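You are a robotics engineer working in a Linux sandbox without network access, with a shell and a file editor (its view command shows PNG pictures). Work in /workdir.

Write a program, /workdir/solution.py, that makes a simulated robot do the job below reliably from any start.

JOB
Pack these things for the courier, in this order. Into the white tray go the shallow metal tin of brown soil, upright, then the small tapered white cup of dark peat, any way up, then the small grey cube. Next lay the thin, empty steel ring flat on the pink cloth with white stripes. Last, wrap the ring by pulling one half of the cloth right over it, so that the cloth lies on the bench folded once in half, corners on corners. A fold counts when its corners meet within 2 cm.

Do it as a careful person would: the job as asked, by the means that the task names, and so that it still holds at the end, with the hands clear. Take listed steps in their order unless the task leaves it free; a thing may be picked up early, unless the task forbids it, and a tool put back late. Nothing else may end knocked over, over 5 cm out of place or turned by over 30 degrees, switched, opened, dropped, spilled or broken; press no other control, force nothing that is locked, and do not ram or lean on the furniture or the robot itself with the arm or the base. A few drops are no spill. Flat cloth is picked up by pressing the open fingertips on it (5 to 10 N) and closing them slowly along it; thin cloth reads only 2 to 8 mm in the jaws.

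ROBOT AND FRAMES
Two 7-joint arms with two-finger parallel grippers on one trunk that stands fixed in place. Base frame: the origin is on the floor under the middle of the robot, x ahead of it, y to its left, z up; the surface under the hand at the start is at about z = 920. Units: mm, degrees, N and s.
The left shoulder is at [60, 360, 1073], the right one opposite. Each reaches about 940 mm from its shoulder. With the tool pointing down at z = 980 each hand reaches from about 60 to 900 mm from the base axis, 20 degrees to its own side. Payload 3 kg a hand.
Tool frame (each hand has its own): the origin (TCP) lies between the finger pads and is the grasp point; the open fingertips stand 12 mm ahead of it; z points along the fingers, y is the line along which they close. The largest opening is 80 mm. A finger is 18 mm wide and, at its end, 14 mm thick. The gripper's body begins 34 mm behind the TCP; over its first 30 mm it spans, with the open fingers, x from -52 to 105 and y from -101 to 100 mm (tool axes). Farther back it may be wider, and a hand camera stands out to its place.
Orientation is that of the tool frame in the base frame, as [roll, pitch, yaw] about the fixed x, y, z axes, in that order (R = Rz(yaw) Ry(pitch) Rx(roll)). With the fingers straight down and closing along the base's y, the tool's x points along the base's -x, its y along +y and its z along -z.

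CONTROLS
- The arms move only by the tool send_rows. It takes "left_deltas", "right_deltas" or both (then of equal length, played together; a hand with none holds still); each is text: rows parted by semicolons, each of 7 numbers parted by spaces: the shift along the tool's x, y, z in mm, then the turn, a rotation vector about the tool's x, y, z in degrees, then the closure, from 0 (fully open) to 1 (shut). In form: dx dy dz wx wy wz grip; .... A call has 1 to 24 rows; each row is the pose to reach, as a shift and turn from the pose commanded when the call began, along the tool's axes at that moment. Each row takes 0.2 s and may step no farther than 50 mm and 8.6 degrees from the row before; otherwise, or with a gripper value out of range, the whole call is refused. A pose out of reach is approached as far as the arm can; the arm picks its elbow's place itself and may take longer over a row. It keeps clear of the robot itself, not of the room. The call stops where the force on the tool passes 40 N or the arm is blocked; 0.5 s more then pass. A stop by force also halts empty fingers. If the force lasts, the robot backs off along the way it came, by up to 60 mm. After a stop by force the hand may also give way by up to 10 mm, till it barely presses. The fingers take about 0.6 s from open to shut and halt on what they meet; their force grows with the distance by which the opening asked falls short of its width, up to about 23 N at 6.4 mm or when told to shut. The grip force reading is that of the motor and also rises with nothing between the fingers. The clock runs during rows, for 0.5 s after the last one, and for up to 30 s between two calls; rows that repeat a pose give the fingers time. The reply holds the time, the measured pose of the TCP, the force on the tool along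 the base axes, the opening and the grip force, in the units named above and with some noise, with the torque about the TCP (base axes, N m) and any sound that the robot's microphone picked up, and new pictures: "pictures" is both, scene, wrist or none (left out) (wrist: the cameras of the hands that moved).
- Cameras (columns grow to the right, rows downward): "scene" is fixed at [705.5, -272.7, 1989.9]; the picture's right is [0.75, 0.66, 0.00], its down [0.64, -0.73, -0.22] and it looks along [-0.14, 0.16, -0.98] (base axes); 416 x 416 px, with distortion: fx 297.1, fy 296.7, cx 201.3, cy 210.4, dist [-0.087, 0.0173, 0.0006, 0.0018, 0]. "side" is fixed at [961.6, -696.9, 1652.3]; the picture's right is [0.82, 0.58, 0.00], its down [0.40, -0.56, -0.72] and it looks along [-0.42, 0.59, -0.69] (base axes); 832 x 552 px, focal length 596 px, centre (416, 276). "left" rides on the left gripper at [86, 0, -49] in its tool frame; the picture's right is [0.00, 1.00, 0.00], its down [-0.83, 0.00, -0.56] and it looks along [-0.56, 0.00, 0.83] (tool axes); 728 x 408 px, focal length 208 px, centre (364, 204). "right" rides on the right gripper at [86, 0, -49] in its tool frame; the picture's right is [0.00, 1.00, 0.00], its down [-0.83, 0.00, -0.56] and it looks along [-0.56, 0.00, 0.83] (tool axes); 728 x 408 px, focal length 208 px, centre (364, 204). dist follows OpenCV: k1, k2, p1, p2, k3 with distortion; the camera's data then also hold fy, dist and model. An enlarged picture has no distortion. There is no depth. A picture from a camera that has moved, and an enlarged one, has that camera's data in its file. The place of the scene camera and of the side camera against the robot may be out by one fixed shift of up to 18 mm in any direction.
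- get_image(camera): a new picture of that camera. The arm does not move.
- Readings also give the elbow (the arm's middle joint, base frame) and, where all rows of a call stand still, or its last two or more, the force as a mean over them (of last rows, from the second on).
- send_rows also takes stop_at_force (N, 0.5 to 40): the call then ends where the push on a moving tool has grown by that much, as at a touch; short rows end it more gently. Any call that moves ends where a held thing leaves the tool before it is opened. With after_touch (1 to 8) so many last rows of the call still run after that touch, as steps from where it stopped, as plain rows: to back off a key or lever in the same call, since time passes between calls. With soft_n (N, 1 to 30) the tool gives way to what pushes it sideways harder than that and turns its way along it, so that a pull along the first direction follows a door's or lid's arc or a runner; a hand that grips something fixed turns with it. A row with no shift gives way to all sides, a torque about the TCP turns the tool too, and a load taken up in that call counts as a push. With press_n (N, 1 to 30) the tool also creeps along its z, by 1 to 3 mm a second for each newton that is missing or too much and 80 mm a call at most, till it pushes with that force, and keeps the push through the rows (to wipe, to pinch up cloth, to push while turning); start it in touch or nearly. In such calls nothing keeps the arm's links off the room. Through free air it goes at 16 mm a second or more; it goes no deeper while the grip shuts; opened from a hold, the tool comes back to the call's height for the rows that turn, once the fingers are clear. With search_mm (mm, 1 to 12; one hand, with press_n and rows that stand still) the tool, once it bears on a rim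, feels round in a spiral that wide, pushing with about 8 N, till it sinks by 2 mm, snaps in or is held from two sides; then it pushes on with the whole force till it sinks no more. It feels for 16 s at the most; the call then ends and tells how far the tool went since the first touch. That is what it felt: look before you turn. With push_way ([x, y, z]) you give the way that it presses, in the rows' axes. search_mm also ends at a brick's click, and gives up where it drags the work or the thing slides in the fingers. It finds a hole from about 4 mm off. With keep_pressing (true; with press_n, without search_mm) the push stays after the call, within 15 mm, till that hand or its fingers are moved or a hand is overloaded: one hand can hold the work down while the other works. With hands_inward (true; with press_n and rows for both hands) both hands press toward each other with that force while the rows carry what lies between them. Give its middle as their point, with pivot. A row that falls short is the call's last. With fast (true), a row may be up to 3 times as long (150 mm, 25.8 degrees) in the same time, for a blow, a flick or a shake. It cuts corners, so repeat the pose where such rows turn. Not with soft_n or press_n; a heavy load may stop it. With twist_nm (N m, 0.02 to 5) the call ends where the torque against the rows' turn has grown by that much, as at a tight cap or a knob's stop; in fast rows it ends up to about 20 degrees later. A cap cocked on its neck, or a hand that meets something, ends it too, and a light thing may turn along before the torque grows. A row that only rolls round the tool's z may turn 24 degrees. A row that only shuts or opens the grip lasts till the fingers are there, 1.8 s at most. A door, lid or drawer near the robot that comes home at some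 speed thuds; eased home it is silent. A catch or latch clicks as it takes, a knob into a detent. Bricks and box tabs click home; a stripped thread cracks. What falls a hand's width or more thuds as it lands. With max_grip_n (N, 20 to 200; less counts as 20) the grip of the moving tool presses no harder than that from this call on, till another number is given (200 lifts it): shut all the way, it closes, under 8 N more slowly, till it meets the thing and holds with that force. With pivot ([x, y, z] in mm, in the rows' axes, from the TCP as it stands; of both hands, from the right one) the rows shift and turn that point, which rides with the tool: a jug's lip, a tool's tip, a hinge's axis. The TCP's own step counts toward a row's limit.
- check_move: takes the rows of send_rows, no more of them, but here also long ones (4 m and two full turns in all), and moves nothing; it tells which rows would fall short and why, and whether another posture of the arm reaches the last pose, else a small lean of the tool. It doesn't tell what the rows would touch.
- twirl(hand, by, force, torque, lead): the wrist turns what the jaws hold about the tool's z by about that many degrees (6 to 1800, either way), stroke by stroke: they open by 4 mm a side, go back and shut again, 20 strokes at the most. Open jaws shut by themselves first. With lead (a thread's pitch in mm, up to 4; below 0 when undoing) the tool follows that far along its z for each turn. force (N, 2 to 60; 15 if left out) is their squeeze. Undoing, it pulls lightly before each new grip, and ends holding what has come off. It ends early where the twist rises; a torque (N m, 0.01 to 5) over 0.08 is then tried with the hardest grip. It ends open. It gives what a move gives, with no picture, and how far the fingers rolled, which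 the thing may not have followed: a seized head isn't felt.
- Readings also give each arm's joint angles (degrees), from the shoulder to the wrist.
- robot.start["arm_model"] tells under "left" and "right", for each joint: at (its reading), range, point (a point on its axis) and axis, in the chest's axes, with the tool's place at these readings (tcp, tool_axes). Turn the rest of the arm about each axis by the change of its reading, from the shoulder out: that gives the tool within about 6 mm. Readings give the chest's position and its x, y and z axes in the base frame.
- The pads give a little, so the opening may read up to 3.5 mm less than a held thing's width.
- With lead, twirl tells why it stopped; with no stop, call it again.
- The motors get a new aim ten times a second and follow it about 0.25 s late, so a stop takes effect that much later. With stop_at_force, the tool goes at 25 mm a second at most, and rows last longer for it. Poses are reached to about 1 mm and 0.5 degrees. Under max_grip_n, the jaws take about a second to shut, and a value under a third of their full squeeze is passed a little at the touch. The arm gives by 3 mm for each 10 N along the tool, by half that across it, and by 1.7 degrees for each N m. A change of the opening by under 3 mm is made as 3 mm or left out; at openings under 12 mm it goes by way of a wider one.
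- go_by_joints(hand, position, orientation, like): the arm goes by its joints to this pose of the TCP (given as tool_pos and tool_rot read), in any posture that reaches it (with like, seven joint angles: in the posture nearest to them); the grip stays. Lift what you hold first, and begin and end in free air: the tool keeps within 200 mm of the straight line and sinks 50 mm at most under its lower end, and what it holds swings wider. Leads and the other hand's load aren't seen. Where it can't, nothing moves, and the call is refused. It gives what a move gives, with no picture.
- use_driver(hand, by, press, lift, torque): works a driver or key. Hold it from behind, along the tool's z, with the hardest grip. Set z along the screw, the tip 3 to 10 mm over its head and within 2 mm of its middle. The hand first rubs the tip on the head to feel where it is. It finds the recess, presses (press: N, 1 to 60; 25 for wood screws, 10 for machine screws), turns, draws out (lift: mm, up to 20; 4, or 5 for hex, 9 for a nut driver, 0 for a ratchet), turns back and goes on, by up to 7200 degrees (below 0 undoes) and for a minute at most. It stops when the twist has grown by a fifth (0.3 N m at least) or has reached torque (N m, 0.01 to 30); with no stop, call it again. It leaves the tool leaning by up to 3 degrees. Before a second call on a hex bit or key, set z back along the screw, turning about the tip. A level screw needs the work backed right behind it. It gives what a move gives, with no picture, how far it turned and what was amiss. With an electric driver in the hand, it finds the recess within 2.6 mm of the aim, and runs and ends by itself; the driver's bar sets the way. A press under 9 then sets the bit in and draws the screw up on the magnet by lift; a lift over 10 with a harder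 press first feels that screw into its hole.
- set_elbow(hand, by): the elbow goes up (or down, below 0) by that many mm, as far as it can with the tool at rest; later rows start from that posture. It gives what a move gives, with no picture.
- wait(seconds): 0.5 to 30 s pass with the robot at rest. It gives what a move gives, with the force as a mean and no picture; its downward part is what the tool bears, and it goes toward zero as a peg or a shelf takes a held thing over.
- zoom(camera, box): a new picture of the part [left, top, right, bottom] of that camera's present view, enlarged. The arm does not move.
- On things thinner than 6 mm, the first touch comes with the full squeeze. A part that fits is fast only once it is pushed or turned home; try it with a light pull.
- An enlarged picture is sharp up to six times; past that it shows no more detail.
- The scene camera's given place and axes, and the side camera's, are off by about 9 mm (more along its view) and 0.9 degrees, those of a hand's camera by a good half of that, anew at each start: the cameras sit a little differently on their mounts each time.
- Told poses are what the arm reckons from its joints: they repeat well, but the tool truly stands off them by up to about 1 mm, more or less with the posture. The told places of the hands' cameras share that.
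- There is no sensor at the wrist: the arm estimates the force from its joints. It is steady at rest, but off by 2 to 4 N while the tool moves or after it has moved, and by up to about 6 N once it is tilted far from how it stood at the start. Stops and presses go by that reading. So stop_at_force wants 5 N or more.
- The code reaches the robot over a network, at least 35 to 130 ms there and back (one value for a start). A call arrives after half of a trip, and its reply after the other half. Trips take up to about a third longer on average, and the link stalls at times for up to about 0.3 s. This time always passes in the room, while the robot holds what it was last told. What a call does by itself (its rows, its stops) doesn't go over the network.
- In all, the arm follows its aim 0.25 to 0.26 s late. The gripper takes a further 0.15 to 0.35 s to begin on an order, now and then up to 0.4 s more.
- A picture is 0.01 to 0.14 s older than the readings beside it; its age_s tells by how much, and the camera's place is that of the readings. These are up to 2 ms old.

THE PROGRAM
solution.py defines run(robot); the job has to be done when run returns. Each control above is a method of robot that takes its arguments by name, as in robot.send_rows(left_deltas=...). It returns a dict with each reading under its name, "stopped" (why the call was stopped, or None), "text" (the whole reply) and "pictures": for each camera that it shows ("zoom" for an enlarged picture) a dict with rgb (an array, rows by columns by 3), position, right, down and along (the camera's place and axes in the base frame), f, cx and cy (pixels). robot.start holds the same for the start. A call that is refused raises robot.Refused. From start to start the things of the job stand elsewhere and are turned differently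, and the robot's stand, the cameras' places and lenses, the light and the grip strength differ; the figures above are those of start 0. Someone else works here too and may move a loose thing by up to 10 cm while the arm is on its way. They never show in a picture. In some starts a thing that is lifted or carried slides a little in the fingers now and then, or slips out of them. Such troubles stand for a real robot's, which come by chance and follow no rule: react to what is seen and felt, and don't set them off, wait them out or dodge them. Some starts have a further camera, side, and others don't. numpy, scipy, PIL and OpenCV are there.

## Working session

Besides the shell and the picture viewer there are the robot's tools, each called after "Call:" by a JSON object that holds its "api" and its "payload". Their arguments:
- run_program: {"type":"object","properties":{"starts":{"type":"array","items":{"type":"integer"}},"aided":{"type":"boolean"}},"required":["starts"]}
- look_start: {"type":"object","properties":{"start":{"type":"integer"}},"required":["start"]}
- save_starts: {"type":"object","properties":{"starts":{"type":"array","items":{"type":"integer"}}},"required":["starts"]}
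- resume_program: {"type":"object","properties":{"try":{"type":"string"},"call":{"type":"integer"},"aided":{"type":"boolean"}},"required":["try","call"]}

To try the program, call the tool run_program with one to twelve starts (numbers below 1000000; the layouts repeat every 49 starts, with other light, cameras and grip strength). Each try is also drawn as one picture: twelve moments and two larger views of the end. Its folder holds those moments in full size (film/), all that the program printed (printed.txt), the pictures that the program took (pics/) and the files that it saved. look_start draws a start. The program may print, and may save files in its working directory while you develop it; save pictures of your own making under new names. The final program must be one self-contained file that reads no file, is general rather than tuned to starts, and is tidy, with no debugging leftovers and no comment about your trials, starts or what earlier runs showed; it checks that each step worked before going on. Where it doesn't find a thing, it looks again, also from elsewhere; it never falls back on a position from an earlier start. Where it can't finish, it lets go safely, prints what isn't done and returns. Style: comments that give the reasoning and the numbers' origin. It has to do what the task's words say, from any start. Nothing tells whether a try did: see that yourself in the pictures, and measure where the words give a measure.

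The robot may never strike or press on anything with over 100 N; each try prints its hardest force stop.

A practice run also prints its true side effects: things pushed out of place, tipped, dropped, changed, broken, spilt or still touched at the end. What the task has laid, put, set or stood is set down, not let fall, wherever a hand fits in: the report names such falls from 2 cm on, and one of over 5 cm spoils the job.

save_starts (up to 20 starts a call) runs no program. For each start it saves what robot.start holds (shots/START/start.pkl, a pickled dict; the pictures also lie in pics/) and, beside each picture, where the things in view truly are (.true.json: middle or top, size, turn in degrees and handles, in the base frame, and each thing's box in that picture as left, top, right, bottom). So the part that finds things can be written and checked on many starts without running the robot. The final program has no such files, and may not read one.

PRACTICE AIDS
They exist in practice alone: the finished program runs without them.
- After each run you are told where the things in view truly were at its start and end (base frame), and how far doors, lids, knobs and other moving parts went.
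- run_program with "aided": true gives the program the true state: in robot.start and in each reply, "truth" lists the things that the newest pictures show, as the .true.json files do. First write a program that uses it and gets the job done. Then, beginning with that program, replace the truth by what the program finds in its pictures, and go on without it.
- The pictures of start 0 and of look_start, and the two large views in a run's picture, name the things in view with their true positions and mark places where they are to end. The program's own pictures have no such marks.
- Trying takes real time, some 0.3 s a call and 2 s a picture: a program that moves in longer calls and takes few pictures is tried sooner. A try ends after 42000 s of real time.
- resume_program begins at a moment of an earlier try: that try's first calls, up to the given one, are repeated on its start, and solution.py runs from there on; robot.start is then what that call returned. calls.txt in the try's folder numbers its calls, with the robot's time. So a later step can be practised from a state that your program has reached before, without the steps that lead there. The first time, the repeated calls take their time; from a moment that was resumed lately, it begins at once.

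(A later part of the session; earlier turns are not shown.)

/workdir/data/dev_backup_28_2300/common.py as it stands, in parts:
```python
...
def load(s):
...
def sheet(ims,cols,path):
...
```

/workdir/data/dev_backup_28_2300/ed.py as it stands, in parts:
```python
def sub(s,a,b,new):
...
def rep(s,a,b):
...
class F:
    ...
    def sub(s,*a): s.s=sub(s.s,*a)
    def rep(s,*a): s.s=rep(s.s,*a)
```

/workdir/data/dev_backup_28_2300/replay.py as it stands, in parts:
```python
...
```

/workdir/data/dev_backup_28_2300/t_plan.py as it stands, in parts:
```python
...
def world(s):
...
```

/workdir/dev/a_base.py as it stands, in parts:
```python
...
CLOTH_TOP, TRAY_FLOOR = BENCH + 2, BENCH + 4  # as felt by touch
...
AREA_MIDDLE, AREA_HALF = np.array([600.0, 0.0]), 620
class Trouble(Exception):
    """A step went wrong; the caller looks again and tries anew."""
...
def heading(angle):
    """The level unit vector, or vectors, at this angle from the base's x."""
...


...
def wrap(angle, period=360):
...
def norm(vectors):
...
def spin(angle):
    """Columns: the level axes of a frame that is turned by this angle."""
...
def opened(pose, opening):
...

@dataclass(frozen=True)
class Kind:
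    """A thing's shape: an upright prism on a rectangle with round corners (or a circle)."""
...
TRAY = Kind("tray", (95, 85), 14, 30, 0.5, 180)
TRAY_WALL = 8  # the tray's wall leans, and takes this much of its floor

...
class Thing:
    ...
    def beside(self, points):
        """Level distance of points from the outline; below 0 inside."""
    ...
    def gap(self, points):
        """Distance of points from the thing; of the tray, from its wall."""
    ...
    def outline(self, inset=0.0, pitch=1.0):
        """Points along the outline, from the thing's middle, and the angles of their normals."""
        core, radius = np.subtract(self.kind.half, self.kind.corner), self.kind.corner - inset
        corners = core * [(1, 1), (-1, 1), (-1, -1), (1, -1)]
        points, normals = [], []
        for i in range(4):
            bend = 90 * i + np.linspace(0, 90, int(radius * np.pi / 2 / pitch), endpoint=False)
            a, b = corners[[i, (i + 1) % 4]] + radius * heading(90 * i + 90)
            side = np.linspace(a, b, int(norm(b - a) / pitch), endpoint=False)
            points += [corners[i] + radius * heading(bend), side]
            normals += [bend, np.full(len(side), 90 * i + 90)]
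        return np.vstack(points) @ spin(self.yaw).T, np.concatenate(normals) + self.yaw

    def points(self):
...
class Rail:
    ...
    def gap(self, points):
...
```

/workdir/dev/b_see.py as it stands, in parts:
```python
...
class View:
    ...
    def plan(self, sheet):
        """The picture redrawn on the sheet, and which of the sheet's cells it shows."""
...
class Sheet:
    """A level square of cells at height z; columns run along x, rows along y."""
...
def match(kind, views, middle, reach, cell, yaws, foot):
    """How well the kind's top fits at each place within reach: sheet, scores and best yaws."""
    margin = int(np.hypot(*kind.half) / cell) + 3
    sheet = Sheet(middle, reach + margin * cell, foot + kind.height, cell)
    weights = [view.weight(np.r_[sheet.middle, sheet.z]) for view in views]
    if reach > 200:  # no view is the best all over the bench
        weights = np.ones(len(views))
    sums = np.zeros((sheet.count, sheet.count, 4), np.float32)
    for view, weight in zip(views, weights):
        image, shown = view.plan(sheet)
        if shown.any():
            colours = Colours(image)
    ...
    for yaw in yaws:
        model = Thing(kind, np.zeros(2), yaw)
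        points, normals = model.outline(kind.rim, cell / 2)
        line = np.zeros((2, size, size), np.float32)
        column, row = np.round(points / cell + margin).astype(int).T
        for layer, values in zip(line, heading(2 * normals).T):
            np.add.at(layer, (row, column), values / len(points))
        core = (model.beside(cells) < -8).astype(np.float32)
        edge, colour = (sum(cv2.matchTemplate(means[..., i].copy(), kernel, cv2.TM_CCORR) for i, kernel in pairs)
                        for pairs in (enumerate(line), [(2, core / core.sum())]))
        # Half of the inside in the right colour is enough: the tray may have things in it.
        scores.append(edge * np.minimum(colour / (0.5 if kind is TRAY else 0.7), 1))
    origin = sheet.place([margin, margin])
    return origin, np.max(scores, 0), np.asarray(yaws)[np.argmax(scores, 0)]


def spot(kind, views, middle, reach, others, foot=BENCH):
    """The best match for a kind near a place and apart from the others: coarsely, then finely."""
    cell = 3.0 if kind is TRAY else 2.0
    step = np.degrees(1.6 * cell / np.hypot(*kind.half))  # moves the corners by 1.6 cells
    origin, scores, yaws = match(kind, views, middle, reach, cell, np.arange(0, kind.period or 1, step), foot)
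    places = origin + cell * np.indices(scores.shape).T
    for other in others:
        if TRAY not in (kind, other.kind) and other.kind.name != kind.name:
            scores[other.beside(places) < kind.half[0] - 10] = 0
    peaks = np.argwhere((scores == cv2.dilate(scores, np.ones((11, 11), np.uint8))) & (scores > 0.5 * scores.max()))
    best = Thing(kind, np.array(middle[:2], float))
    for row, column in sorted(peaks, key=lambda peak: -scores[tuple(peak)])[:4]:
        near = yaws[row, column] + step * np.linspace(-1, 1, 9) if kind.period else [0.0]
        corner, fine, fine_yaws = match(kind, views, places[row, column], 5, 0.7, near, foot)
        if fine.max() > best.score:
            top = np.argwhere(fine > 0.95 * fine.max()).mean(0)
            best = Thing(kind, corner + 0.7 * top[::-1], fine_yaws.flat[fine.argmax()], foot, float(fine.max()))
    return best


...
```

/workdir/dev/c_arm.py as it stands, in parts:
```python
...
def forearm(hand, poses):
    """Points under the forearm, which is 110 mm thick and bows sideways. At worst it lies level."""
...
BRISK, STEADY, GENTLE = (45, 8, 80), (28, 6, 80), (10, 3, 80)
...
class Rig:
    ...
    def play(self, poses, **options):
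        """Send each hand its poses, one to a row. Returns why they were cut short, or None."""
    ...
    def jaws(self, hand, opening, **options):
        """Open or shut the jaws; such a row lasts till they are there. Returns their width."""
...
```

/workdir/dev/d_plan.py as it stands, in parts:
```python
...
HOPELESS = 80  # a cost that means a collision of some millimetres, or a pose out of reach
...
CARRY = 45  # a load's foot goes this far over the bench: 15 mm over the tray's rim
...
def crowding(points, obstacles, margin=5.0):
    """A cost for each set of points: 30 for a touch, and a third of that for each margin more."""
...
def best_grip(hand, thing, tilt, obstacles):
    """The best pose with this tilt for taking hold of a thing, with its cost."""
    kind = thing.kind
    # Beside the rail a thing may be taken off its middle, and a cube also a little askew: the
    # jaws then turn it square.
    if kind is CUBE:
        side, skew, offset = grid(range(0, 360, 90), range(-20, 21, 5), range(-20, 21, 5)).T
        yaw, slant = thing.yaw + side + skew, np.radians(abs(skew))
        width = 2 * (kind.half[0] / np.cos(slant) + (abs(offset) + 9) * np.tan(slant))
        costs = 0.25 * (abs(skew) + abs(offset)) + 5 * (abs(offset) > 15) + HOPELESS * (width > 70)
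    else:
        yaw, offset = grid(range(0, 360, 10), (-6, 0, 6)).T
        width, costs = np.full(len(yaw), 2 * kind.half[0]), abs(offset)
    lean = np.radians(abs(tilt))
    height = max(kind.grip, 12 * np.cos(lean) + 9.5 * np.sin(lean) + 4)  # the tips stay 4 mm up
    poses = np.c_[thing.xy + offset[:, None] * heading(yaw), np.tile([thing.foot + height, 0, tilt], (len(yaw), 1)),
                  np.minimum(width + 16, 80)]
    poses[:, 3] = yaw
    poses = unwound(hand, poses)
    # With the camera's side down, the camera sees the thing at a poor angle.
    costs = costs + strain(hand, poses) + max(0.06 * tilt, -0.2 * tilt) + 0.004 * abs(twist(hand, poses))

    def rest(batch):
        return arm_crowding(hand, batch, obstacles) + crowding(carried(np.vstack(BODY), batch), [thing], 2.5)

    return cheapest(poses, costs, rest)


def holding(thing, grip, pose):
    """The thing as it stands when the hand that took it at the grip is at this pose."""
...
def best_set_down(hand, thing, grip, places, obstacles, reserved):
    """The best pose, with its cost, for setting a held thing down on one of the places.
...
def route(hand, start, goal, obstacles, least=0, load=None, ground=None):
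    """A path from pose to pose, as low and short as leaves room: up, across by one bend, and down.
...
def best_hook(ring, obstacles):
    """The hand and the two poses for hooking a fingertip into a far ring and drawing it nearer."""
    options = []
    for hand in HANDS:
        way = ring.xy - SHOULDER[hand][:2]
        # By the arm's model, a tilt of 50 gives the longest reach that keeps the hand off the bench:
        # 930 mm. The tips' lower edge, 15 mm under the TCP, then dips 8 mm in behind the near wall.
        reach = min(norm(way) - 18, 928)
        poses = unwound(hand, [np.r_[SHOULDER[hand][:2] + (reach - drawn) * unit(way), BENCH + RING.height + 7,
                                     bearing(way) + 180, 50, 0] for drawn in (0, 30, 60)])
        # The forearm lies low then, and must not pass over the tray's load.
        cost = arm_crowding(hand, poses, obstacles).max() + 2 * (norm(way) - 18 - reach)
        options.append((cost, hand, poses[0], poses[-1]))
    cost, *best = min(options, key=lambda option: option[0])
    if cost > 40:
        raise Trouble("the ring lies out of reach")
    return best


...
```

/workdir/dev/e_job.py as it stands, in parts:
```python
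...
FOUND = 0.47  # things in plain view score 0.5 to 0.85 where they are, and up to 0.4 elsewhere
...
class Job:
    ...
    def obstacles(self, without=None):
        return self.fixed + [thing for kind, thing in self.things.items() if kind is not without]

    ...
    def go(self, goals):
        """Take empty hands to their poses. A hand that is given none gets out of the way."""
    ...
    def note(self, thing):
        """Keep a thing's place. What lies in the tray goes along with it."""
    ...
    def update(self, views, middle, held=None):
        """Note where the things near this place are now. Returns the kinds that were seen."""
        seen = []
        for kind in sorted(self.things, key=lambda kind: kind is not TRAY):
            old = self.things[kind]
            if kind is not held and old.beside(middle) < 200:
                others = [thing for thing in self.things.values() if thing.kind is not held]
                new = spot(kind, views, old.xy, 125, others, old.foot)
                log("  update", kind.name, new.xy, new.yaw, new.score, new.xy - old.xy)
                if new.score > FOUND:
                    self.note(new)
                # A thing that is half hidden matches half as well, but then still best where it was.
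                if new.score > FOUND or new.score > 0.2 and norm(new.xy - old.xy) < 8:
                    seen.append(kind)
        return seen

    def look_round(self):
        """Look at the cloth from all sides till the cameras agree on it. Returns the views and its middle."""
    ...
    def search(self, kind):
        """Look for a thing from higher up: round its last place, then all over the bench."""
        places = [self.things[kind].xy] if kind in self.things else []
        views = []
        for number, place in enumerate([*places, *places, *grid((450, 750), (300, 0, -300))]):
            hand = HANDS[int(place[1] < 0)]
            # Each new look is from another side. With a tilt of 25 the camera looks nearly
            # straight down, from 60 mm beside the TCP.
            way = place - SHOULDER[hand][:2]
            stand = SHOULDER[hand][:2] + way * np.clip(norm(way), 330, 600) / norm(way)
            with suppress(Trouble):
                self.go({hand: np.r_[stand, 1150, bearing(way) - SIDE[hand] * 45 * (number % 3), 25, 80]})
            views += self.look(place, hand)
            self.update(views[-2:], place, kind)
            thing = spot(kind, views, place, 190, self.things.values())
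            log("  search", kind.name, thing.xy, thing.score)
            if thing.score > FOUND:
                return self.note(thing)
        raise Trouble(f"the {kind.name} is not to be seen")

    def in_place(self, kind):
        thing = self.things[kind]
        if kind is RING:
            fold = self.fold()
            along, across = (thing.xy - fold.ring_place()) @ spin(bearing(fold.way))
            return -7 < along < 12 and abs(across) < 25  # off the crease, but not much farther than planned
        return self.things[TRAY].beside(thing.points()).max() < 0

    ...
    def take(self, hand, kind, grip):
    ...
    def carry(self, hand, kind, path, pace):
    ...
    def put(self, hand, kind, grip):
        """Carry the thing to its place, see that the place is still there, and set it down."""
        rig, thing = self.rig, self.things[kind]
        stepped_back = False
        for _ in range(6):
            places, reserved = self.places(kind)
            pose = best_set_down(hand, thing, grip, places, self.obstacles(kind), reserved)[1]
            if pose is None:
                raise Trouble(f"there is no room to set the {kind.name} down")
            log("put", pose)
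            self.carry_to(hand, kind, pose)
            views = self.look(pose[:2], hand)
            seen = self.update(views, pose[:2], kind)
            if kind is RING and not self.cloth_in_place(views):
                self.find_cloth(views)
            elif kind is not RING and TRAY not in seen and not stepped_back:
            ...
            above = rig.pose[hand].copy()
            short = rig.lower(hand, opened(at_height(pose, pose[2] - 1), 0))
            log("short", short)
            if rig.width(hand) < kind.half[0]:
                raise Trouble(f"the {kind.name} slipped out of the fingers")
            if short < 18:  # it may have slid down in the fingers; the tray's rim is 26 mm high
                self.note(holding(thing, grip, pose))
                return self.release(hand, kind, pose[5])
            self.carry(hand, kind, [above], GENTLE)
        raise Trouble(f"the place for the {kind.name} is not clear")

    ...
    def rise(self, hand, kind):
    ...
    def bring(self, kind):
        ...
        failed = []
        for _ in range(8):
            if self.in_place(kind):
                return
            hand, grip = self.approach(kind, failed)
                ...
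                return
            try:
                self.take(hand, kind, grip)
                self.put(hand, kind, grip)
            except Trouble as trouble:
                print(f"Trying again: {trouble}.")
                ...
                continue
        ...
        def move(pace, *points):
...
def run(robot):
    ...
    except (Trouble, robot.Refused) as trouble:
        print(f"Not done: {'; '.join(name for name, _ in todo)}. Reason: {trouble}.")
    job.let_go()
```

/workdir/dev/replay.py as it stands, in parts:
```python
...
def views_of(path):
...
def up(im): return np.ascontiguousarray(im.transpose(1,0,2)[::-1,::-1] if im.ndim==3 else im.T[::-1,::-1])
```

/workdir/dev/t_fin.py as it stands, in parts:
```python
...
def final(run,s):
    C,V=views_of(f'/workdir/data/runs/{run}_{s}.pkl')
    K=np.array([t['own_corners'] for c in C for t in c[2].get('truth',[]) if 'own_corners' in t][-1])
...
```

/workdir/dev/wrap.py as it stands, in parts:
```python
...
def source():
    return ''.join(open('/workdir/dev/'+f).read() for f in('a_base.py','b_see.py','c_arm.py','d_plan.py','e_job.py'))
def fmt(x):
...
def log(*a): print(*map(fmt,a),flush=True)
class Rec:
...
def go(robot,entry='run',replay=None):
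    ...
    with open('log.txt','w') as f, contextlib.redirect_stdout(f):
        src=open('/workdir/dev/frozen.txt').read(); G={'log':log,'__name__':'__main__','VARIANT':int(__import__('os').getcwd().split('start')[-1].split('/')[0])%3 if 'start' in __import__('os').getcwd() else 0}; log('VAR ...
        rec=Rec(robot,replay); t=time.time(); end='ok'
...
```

```bash
cd /workdir/dev
grep -c "^put" ../runs/020_*/log.txt | sed 's/.*start//' | tr '\n' ' '; cat > t_lie.py <<'EOF'
from replay import *
CASES=[(52,49,'peat crucible'),(103,49,'peat crucible'),(211,49,'peat crucible'),(269,49,'peat crucible'),(269,29,'wet soil tin'),(269,69,'test mortar cube'),(211,29,'wet soil tin')]
def case(s,n,name):
    C,V=views_of(f'/workdir/data/runs/022_{s}.pkl'); T=[t for t in C[n][2]['truth'] if t['name']==name][0]
    return [V[i] for i in (n-5,n-4,n-1,n)],T
if __name__=='__main__':
    cols=[]
    for c in CASES:
        V,T=case(*c); sh=Sheet(T['centre'],55,T['centre'][2],0.65)
        cols.append(np.vstack([up(np.where(m[...,None],im,im//3)) for im,m in (v.plan(sh) for v in V[:1]+V[2:])]))
    sheet(cols,7,'/workdir/view/a.png')
EOF
python t_lie.py
```

```text
101/log.txt:4 11/log.txt:6 137/log.txt:4 21/log.txt:5 27/log.txt:4 35/log.txt:4 4/log.txt:4 58/log.txt:6 64/log.txt:4 72/log.txt:3 73/log.txt:4 87/log.txt:4 
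```

View /workdir/view/a.png

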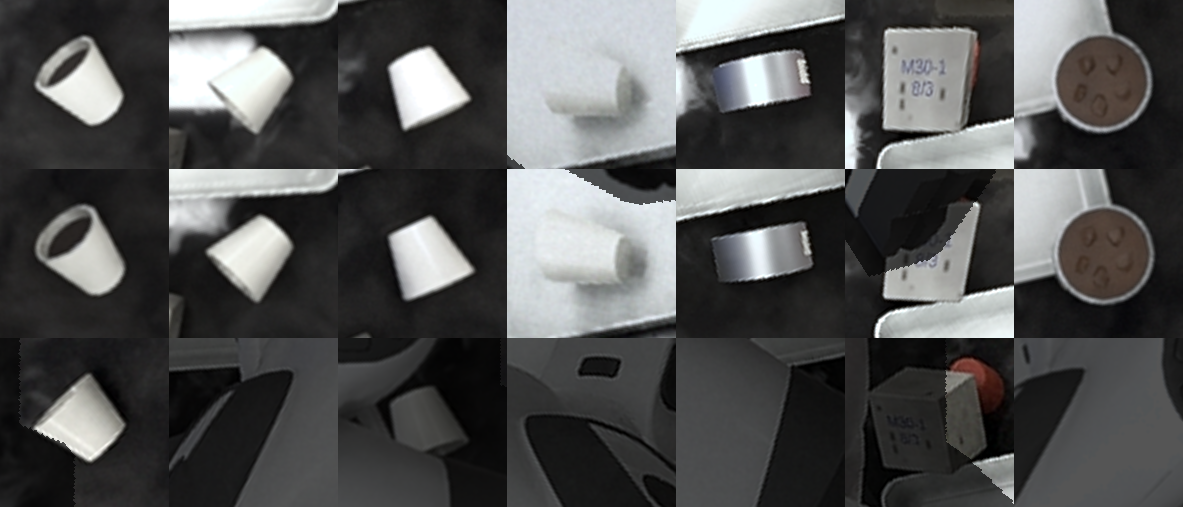

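```bash
cd /workdir/dev; for s in 11 58; do grep -A40 "^put" ../runs/020_start$s/log.txt | grep -E "^put|update tray|^short|get_im" | head -9 | cut -c1-100; done; cat > t_hid.py <<'EOF'
from replay import *
import re
ims=[]
for s in (11,21,58):
    C,V=views_of(f'/workdir/data/runs/020_{s}.pkl'); L=open(f'/workdir/runs/020_start{s}/log.txt').read().split('\n')
    T=[t for t in C[0][2]['truth'] if t['name']=='sample tray'][0]; tray=Thing(TRAY,np.array(T['centre'][:2]),T['yaw'])
    done=0
    for i,l in enumerate(L):
        m=re.match(r'  update tray \[(.*?)\] \S+ (\S+) \[(.*?)\]',l)
        if m and float(m[2])<0.42 and np.hypot(*map(float,m[3].split()))>8 and not done:
            n=[int(x.split()[0][1:]) for x in L[:i] if x.startswith('    #')][-1]
            if not any(x.startswith('put') for x in L[i-8:i]): continue
            done=1; sh=Sheet(tray.xy,150,950,1.0); print(s,n,l,spot(TRAY,[V[n+1],V[n+2]],tray.xy,4,[]))
            ims+=[up(np.where(m[...,None],im,im//3)) for im,m in (V[k].plan(sh) for k in (n+1,n+2))]
sheet(ims,4,'/workdir/view/a.png')
EOF
python t_hid.py | cut -c1-400
```

```text
put [780.5  42.7 943.   45.  -20.   70. ]
  update tray [817.1  62.3] 134.84 0.71 [0.1 0.1]
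  update tray [817.1  62.3] 134.84 0.67 [0. 0.]
put [780.6  42.8 943.   45.  -20.   70. ]
  update tray [817.8  62.9] 134.84 0.66 [0.7 0.6]
short 0.80
  update tray [817.5  63. ] 134.84 0.63 [-0.3  0.1]
  update tray [817.3  62.2] 134.84 0.71 [-0.2 -0.8]
put [ 822.6  103.2  955.  -150.    20.    56. ]
put [616.1 157.3 943.   65.    0.   70. ]
  update tray [630.4 187. ] 171.52 0.20 [-3.1 -1.5]
  update tray [633.5 189.6] 170.98 0.66 [0.1 1.2]
put [616.4 158.3 943.   65.    0.   70. ]
  update tray [630.8 187.1] 170.98 0.21 [-2.7 -2.5]
short 1.10
  update tray [631.4 189.2] 171.52 0.42 [-2.2 -0.5]
  update tray [633.9 188.7] 170.44 0.37 [ 2.5 -0.5]
put [602.9 226.4 955.  -70.    0.   56. ]
11 70   update tray [944.8 -64.3] 40.99 0.21 [ 127.6 -126.6] Thing(kind=Kind(name='tray', half=(95, 85), corner=14, height=30, rim=0.5, period=180, grip=0), xy=array([817.4,  63. ]), yaw=np.float64(134.83952205402304), foot=920.0, score=0.21180547773838043)
21 20   update tray [551.5  66.2] 75.51 0.30 [12.  -2.4] Thing(kind=Kind(name='tray', half=(95, 85), corner=14, height=30, rim=0.5, period=180, grip=0), xy=array([539.4,  69.2]), yaw=np.float64(74.43141617382071), foot=920.0, score=0.37642964720726013)
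58 61   update tray [644.4 196.7] 80.90 0.26 [11.6  6.7] Thing(kind=Kind(name='tray', half=(95, 85), corner=14, height=30, rim=0.5, period=180, grip=0), xy=array([633.6, 191.6]), yaw=np.float64(170.43715587628512), foot=920.0, score=0.37475982308387756)
```

View /workdir/view/a.png

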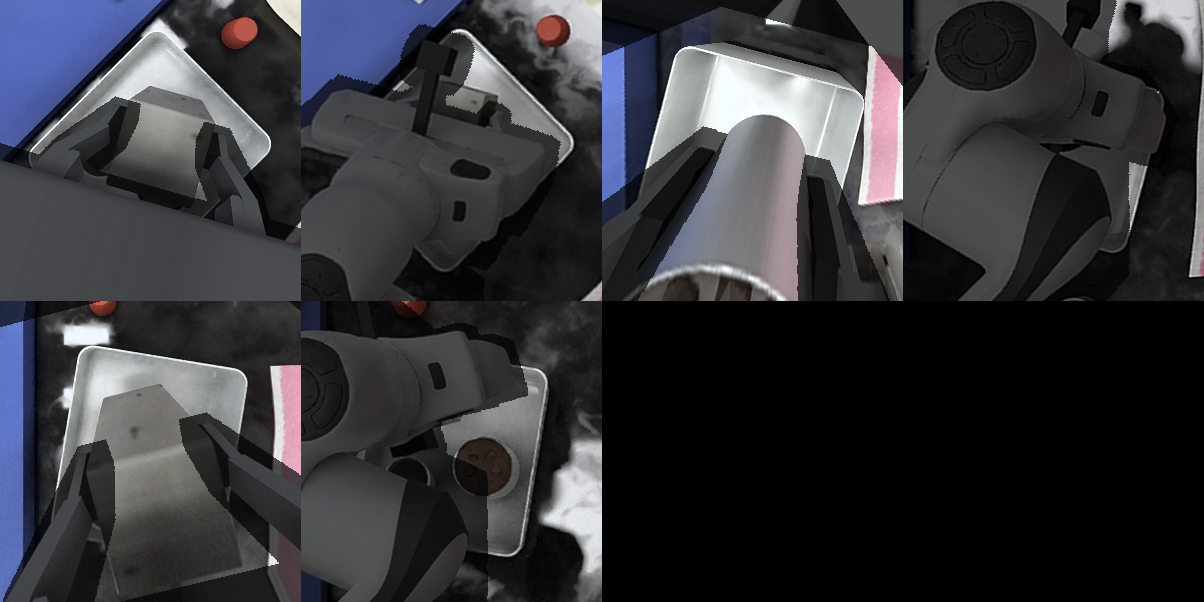

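```bash
cd /workdir/dev; cat > /tmp/e4.py <<'EOF'
import sys,re; sys.path.insert(0,'/workdir/dev')
from ed import F
with F('a_base.py') as f:
    f.sub('''@dataclass(frozen=True)
class Kind:''','''TRAY_WALL = 8''','''@dataclass(frozen=True, eq=False)
class Kind:
    """A thing's shape: an upright prism on a rectangle with round corners (or a circle).

    Shapes of one name are equal: they are the same thing, standing or lying.
    """
    name: str
    half: tuple  # half of its length and width
    corner: float  # radius of the corners
    height: float
    rim: float  # how far inside the outline the middle of its bright rim runs
    period: float  # the turn after which it looks the same; 0 if round
    grip: float = 0  # height of the grip above its foot
    dome: float = 0  # how far its top rises over the outline that is seen from above
    taper: float = 0  # the angle by which its sides close in along its length

    def __eq__(self, other):
        return isinstance(other, Kind) and self.name == other.name

    def __hash__(self):
        return hash(self.name)


# Sizes as measured on the things. The grips keep the fingertips (12 mm below the grip) off
# the bench and lie above the middle, so that the thing hangs steadily.
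TIN = Kind("tin", (30, 30), 30, 28, 0.5, 0, 19)
CUP = Kind("cup", (23, 23), 23, 40, 1.8, 0, 31)
LYING_CUP = Kind("cup", (20, 20), 3, 44, 0, 360, 18, dome=24, taper=11)
CUBE = Kind("cube", (25, 25), 0, 50, 0, 90, 35)
RING = Kind("ring", (32, 32), 32, 20, 1.0, 0, 16)
TRAY = Kind("tray", (95, 85), 14, 30, 0.5, 180)
''')
    f.rep('''        return np.vstack(points) @ spin(self.yaw).T, np.concatenate(normals) + self.yaw
''','''        (x, y), normals = np.vstack(points).T, np.concatenate(normals)
        y = y * (1 - np.tan(np.radians(self.kind.taper)) * x / self.kind.half[1])
        normals = normals - self.kind.taper * np.sin(np.radians(normals))
        return np.c_[x, y] @ spin(self.yaw).T, normals + self.yaw
''')
with F('b_see.py') as f:
    f.rep('''foot + kind.height, cell)''','''foot + kind.height - kind.dome, cell)''')
    f.rep('''        edge, colour = (sum(cv2.matchTemplate(means[..., i].copy(), kernel, cv2.TM_CCORR) for i, kernel in pairs)
                        for pairs in (enumerate(line), [(2, core / core.sum())]))
        # Half of the inside in the right colour is enough: the tray may have things in it.
        scores.append(edge * np.minimum(colour / (0.5 if kind is TRAY else 0.7), 1))
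''','''        *edges, coloured, shown = (cv2.matchTemplate(means[..., i].copy(), kernel, cv2.TM_CCORR)
                                   for i, kernel in enumerate([*line, core / core.sum(), core / core.sum()]))
        # Most of what shows of the inside has to be of the right colour; half of a tray may be filled.
        colour = coloured / np.maximum(shown, 0.4) / (0.5 if kind is TRAY else 0.7)
        scores.append(sum(edges) * np.minimum(colour, 1))
''')
    f.rep('''other.kind.name != kind.name''','''other.kind != kind''')
with F('d_plan.py') as f:
    f.rep('''    # Beside the rail a thing may be taken off its middle, and a cube also a little askew: the
    # jaws then turn it square.
    if kind is CUBE:''','''    # Beside the rail a thing may be taken off its middle, and one with sides also a little askew:
    # the jaws then turn it square.
    if kind.period:''')
with F('e_job.py') as f:
    f.rep('''if kind is not without]''','''if kind != without]''')
    f.sub('''            old = self.things[kind]
            if kind is not held''','''        return seen''','''            old = self.things[kind]
            if kind != held and old.beside(middle) < 200:
                others = [thing for thing in self.things.values() if thing.kind != held]
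                new = spot(old.kind, views, old.xy, 125, others, old.foot)
                log("  update", kind.name, new.xy, new.yaw, new.score, new.xy - old.xy)
                if new.score > FOUND:
                    self.note(new)
                    seen.append(kind)
                # What is mostly hidden matches poorly, but still about the best where it was.
                elif spot(old.kind, views, old.xy, 4, [], old.foot).score > max(0.18, 0.85 * new.score):
                    log("    still there")
                    seen.append(kind)
''')
    f.rep('''            thing = spot(kind, views, place, 190, self.things.values())
            log("  search", kind.name, thing.xy, thing.score)
            if thing.score > FOUND:
                return self.note(thing)
''','''            for shape in (CUP, LYING_CUP) if kind == CUP else (kind,):  # a cup that falls may topple
                thing = spot(shape, views, place, 190, self.things.values())
                log("  search", kind.name, thing.xy, thing.score)
                if thing.score > FOUND:
                    return self.note(thing)
''')
    f.rep('''                return
            try:
                self.take(hand, kind, grip)''','''                return
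            kind = self.things[kind].kind  # as it stands or lies now
            try:
                self.take(hand, kind, grip)''')
EOF
python /tmp/e4.py; python wrap.py
cat > t_re.py <<'EOF'
"""Offline: run the present code on the recorded replies of a run till it diverges. python t_re.py 020 21 [pattern]"""
import sys,wrap,re,numpy as np,io,contextlib,traceback
np.set_printoptions(precision=1,suppress=True,linewidth=200)
class No:
    class Refused(Exception): pass
    def __getattr__(s,n): raise EOFError
def rerun(run,s):
    G={'log':wrap.log,'__name__':'__main__','VARIANT':0}; exec(compile(wrap.source(),'sol','exec'),G); f=io.StringIO()
    with contextlib.redirect_stdout(f):
        try: G['run'](wrap.Rec(No(),(f'/workdir/data/runs/{run}_{s}.pkl',10**6)))
        except (AssertionError,EOFError) as e: print('END',repr(e))
        except Exception: traceback.print_exc(file=f)
    open(f'/tmp/re_{run}_{s}.txt','w').write(f.getvalue()); return f.getvalue()
if __name__=='__main__':
    from multiprocessing import Pool
    for s,t in zip(sys.argv[2:],Pool(4).starmap(rerun,[(sys.argv[1],s) for s in sys.argv[2:]])):
        print(s,'done',t.count('Done:'),[l[:100] for l in t.split('\n') if l.startswith(('END','Not done','Trying')) or 'Error' in l],[l[7:12] for l in t.split('\n') if l.startswith('  over')])
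EOF
nproc; time python t_re.py 020 27 4 11 58 21 73 87 64
python - <<'EOF'
from t_lie import *
for c in CASES[:4]:
    V,T=case(*c); xy=np.array(T['centre'][:2])
    for vs in (V[:2],V):
        t=spot(LYING_CUP,vs,xy+[30,30],190,[]); print(c[0],t.xy-xy,round(t.yaw),round(t.score,2),end=' | ')
    print()
for s in (2,52,103,156,211,269):
    C,V=views_of(f'/workdir/data/runs/022_{s}.pkl'); T={t['name']:t for t in C[0][2]['truth']}
    O=[Thing(k,np.array(T[n]['centre'][:2]),T[n]['yaw']) for k,n in((CUBE,'test mortar cube'),(TIN,'wet soil tin'))]
    t=spot(LYING_CUP,[V[i] for i in sorted(V) if i<10],AREA_MIDDLE,500,O); u=spot(LYING_CUP,[V[24],V[25]],np.array([550,150]),190,O); print('false',t.xy,round(t.score,2),u.xy,round(u.score,2),T['peat crucible']['centre'])
EOF
```

```text
frozen
2
27 done 6 [] ['-10.1', '-2.64']
4 done 6 [] ['0.02 ', '-6.72']
11 done 3 ['Trying again: a move was cut short (stopped in row 7 (left hand): the held thing left the tool; the ', "END AssertionError((73, 'send_rows', 'check_move'))"] []
58 done 1 ["END AssertionError((22, 'send_rows', 'check_move'))"] []
21 done 1 ["END AssertionError((20, 'get_image', 'send_rows'))"] []
73 done 3 ["END AssertionError((59, 'send_rows', 'get_image'))"] []
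87 done 6 [] ['9.50 ', '-4.81']
64 done 6 [] ['-0.79', '-4.18']
52 [-1.6 -1.5] 225 0.52 | 52 [-1.4 -1.8] 225 0.51 | 
103 [ 1.3 -2.3] 316 0.46 | 103 [ 1.3 -2.3] 316 0.55 | 
211 [0.8 0.5] 26 0.65 | 211 [0.7 0.3] 26 0.65 | 
269 [-71.    0.2] 6 0.41 | 269 [-79.9  34.6] 15 0.49 | 
false [889.4 486.8] 0.39 [593.3 100.7] 0.32 [445.0, 141.0, 940.0]
false [684.4 327.3] 0.36 [456.6 215.4] 0.45 [333.0, 209.0, 940.0]
false [887.6 426.7] 0.36 [476.6 253.2] 0.4 [359.0, 47.0, 940.0]
false [758.4 475. ] 0.37 [504.5 250.7] 0.37 [381.0, 94.0, 940.0]
false [643.8 426.7] 0.4 [422.  281.9] 0.35 [267.0, 135.0, 940.0]
false [992.7 378.7] 0.35 [566.5 250.3] 0.41 [516.0, 31.0, 940.0]
real	1m58.075s
user	2m55.328s
sys	0m3.090s
```

```bash
cd /workdir/dev; tail -9 /tmp/re_020_73.txt | cut -c1-150; python - <<'EOF'
from t_lie import *
D=[case(*c) for c in CASES[:4]]
for half,corner,taper,dome in (((20,20),3,11,24),((20,19),3,10,24),((21,19),3,10,24),((22,19),3,10,24),((21,18.5),5,11,24),((22,18.5),6,12,24),((21,18),3,11,24)):
    K=replace(LYING_CUP,half=half,corner=corner,taper=taper,dome=dome)
    print(half,corner,taper,*['%.2f/%.2f'%tuple(spot(K,vs,np.array(T['centre'][:2]),6,[]).score for vs in (V[:2],V)) for V,T in D])
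EOF
```

```text
    still there
  update tin [678.4 105.6] 0.00 0.69 [0.1 1.3]
  update cup [650.7 168.2] 0.00 0.80 [0.6 0.6]
    #56 t78.2 rows 23 l [727.8 162.3 959.1] F[-0.  0.  0.] w49.9 g33 
      TRUTH test mortar cube [727. 162. 949.] yaw 15.0 tilt 0
    #57 t79.5 rows 23 l [727.4 162.4 958.1] F[-1.  1.  2.] w60.1 g0 
    #58 t81.3 rows 22 l [ 728.1  162.5 1025.1] F[ 0.  0. -1.] w60.1 g0 
short 67.10
END AssertionError((59, 'send_rows', 'get_image'))
(20, 20) 3 11 0.52/0.51 0.46/0.55 0.65/0.65 0.25/0.27
(20, 19) 3 10 0.50/0.48 0.52/0.59 0.63/0.60 0.24/0.26
(21, 19) 3 10 0.53/0.52 0.53/0.60 0.67/0.64 0.26/0.26
(22, 19) 3 10 0.55/0.55 0.56/0.63 0.72/0.69 0.27/0.26
(21, 18.5) 5 11 0.53/0.51 0.57/0.61 0.62/0.58 0.27/0.28
(22, 18.5) 6 12 0.55/0.54 0.57/0.62 0.66/0.61 0.28/0.28
(21, 18) 3 11 0.53/0.52 0.55/0.57 0.56/0.54 0.29/0.30
```

```bash
cd /workdir/dev; cat > /tmp/e5.py <<'EOF'
import sys,re; sys.path.insert(0,'/workdir/dev')
from ed import F
with F('a_base.py') as f:
    f.rep('''Kind("cup", (20, 20), 3, 44, 0, 360, 18, dome=24, taper=11)''','''Kind("cup", (22, 19), 3, 44, 0, 360, 18, dome=24, taper=10)''')
with F('e_job.py') as f:
    f.sub('''            for shape in (CUP, LYING_CUP) if''','''    def in_place(''','''            # A cup that falls may topple. One view alone can mistake a glare for a lying cup.
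            for shape in ((CUP, LYING_CUP) if number else (CUP,)) if kind == CUP else (kind,):
                thing = spot(shape, views, place, 190, self.things.values())
                log("  search", kind.name, thing.xy, thing.score)
                if thing.score > FOUND:
                    return self.note(thing)
        if kind == CUP and places and TRAY in self.things and self.things[TRAY].beside(places[0]) < CUP.half[0]:
            # It was last over the tray and is nowhere else. Lying there, white on white, it matches half as well.
            thing = spot(LYING_CUP, views[:4], self.things[TRAY].xy, 55, self.things.values(), TRAY_FLOOR)
            log("  in tray", thing.xy, thing.score)
            if thing.score > FOUND / 2:
                return self.note(thing)
        raise Trouble(f"the {kind.name} is not to be seen")

''')
    f.rep('''        stepped_back = False
        for _ in range(6):
            places, reserved = self.places(kind)
            pose = best_set_down(hand, thing, grip, places, self.obstacles(kind), reserved)[1]
''','''        stepped_back, felt = False, []
        for _ in range(6):
            places, reserved = self.places(kind)
            pose = best_set_down(hand, thing, grip, places, self.obstacles(kind), reserved + felt)[1]
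''')
    f.rep('''            self.carry(hand, kind, [above], GENTLE)
        raise''','''            felt.append(replace(holding(thing, grip, pose), kind=PEG))  # something unseen lies there
            self.carry(hand, kind, [above], GENTLE)
        raise''')
with F('a_base.py') as f:
    f.rep('''TRAY_WALL = 8''','''PEG = Kind("something", (10, 10), 10, 40, 0, 0)  # stands for what is felt but not seen
TRAY_WALL = 8''')
with F('d_plan.py') as f:
    f.rep('''    if cost > 40:
        raise Trouble("the ring lies out of reach")''','''    if cost > HOPELESS / 2:
        raise Trouble("the ring lies out of reach")''')
EOF
python /tmp/e5.py
python - <<'EOF'
s=open('/workdir/dev/wrap.py').read()
s=s.replace(".split('/')[0])%3 if",".split('/')[0])%2 if")
open('/workdir/dev/wrap.py','w').write(s)
EOF
python wrap.py
cat > x_fault.py <<'EOF'
"""Whole job with one injected fault (faults.json: start -> fault), to try the recovery paths."""
import os, json, numpy as np
def entry(robot,G):
    globals().update({k:v for k,v in G.items() if not k.startswith('__')})
    s=os.getcwd().split('start')[-1]; fault=json.load(open('/workdir/dev/faults.json')).get(s,['none']); log('FAULT',fault); state={'on':True}
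    put,swing,press=Job.put,Job.swing,Job.press
    def bad_put(job,hand,kind,grip):
        rig=job.rig
        if state['on'] and kind.name==fault[1]:
            state['on']=False
            tray=job.things[TRAY]; P,N=tray.outline(); P=P+tray.xy; q=abs((P-tray.xy)@spin(tray.yaw))
            ok=np.all([t.beside(P)>60 for k,t in job.things.items() if k not in(TRAY,kind)],0)&(job.fixed[2].gap(np.c_[P,np.full(len(P),925)])>70)&(q.min(1)<45)
            i=np.where(ok,norm(P-grip[:2]),1e9).argmin()
            pose=opened(np.r_[P[i]+fault[2]*heading(N[i])+grip[:2]-job.things[kind].xy,grip[2]+CARRY,grip[3:]],0)
            rig.move({hand:route(hand,rig.pose[hand],pose,job.obstacles(kind),0,rig.load[hand],job.ground)},STEADY)
            rig.jaws(hand,80); robot.wait(seconds=0.5); job.rise(hand,kind); rig.jaws(hand,0)
            raise Trouble('injected drop')
        put(job,hand,kind,grip)
    def bad_swing(job,fold,ends,first,last):
        if state['on'] and first<=fault[2]<=last:
            state['on']=False
            if fault[2]>first: swing(job,fold,ends,first,fault[2])
            job.rig.play({h:opened(job.rig.pose[h],20)[None] for h in fault[1]}); job.rig.play({h:opened(job.rig.pose[h],0)[None] for h in fault[1]})
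            first=fault[2]
        swing(job,fold,ends,first,last)
    if fault[0]=='drop': Job.put=bad_put
    if fault[0]=='cloth':
        Job.swing=bad_swing; Job.pack=lambda *a:None
    run(robot)
EOF
echo '{"2":["drop","cup",12],"52":["drop","cup",-9],"5":["drop","cup",8],"13":["cloth",["left"],20],"14":["cloth",["right"],90],"18":["cloth",["left"],150]}' > faults.json
cat > ../solution.py <<'EOF'
import sys; sys.path.insert(0,'/workdir/dev')
import wrap, x_fault
def run(robot):
    wrap.go(robot, x_fault.entry)
EOF
python - <<'EOF'
from t_plan import *
for s in (13,14,18,6,7,8,19,20):
    th,fixed,K=world(s); print(s,K.mean(0),[ (k.name,t.xy) for k,t in th.items() if k not in (TRAY,RING)])
EOF
```

```text
frozen
13 [ 506. -118.] [('tin', array([325., 236.])), ('cup', array([307., 128.])), ('cube', array([391., 126.]))]
14 [556. -68.] [('tin', array([454., 220.])), ('cup', array([379., 135.])), ('cube', array([472., 340.]))]
18 [556. -68.] [('tin', array([388., 261.])), ('cup', array([468., 139.])), ('cube', array([373., 395.]))]
6 [ 506. -118.] [('tin', array([341., 278.])), ('cup', array([321., 138.])), ('cube', array([431., 116.]))]
7 [ 506. -118.] [('tin', array([370., 146.])), ('cup', array([322.,  54.])), ('cube', array([415., 290.]))]
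8 [556. -68.] [('tin', array([427., 231.])), ('cup', array([442., 126.])), ('cube', array([399., 320.]))]
19 [ 556. -168.] [('tin', array([387., 118.])), ('cup', array([471.,  96.])), ('cube', array([488., 240.]))]
20 [ 556. -118.] [('tin', array([488., 199.])), ('cup', array([399.,  93.])), ('cube', array([390., 209.]))]
```

```bash
cd /workdir/dev; echo '{"2":["drop","cup",12],"52":["drop","cup",-9],"5":["drop","cup",8],"13":["cloth",["left"],20],"19":["cloth",["right"],90],"6":["cloth",["left"],150]}' > faults.json
```

```text
(no output)
```

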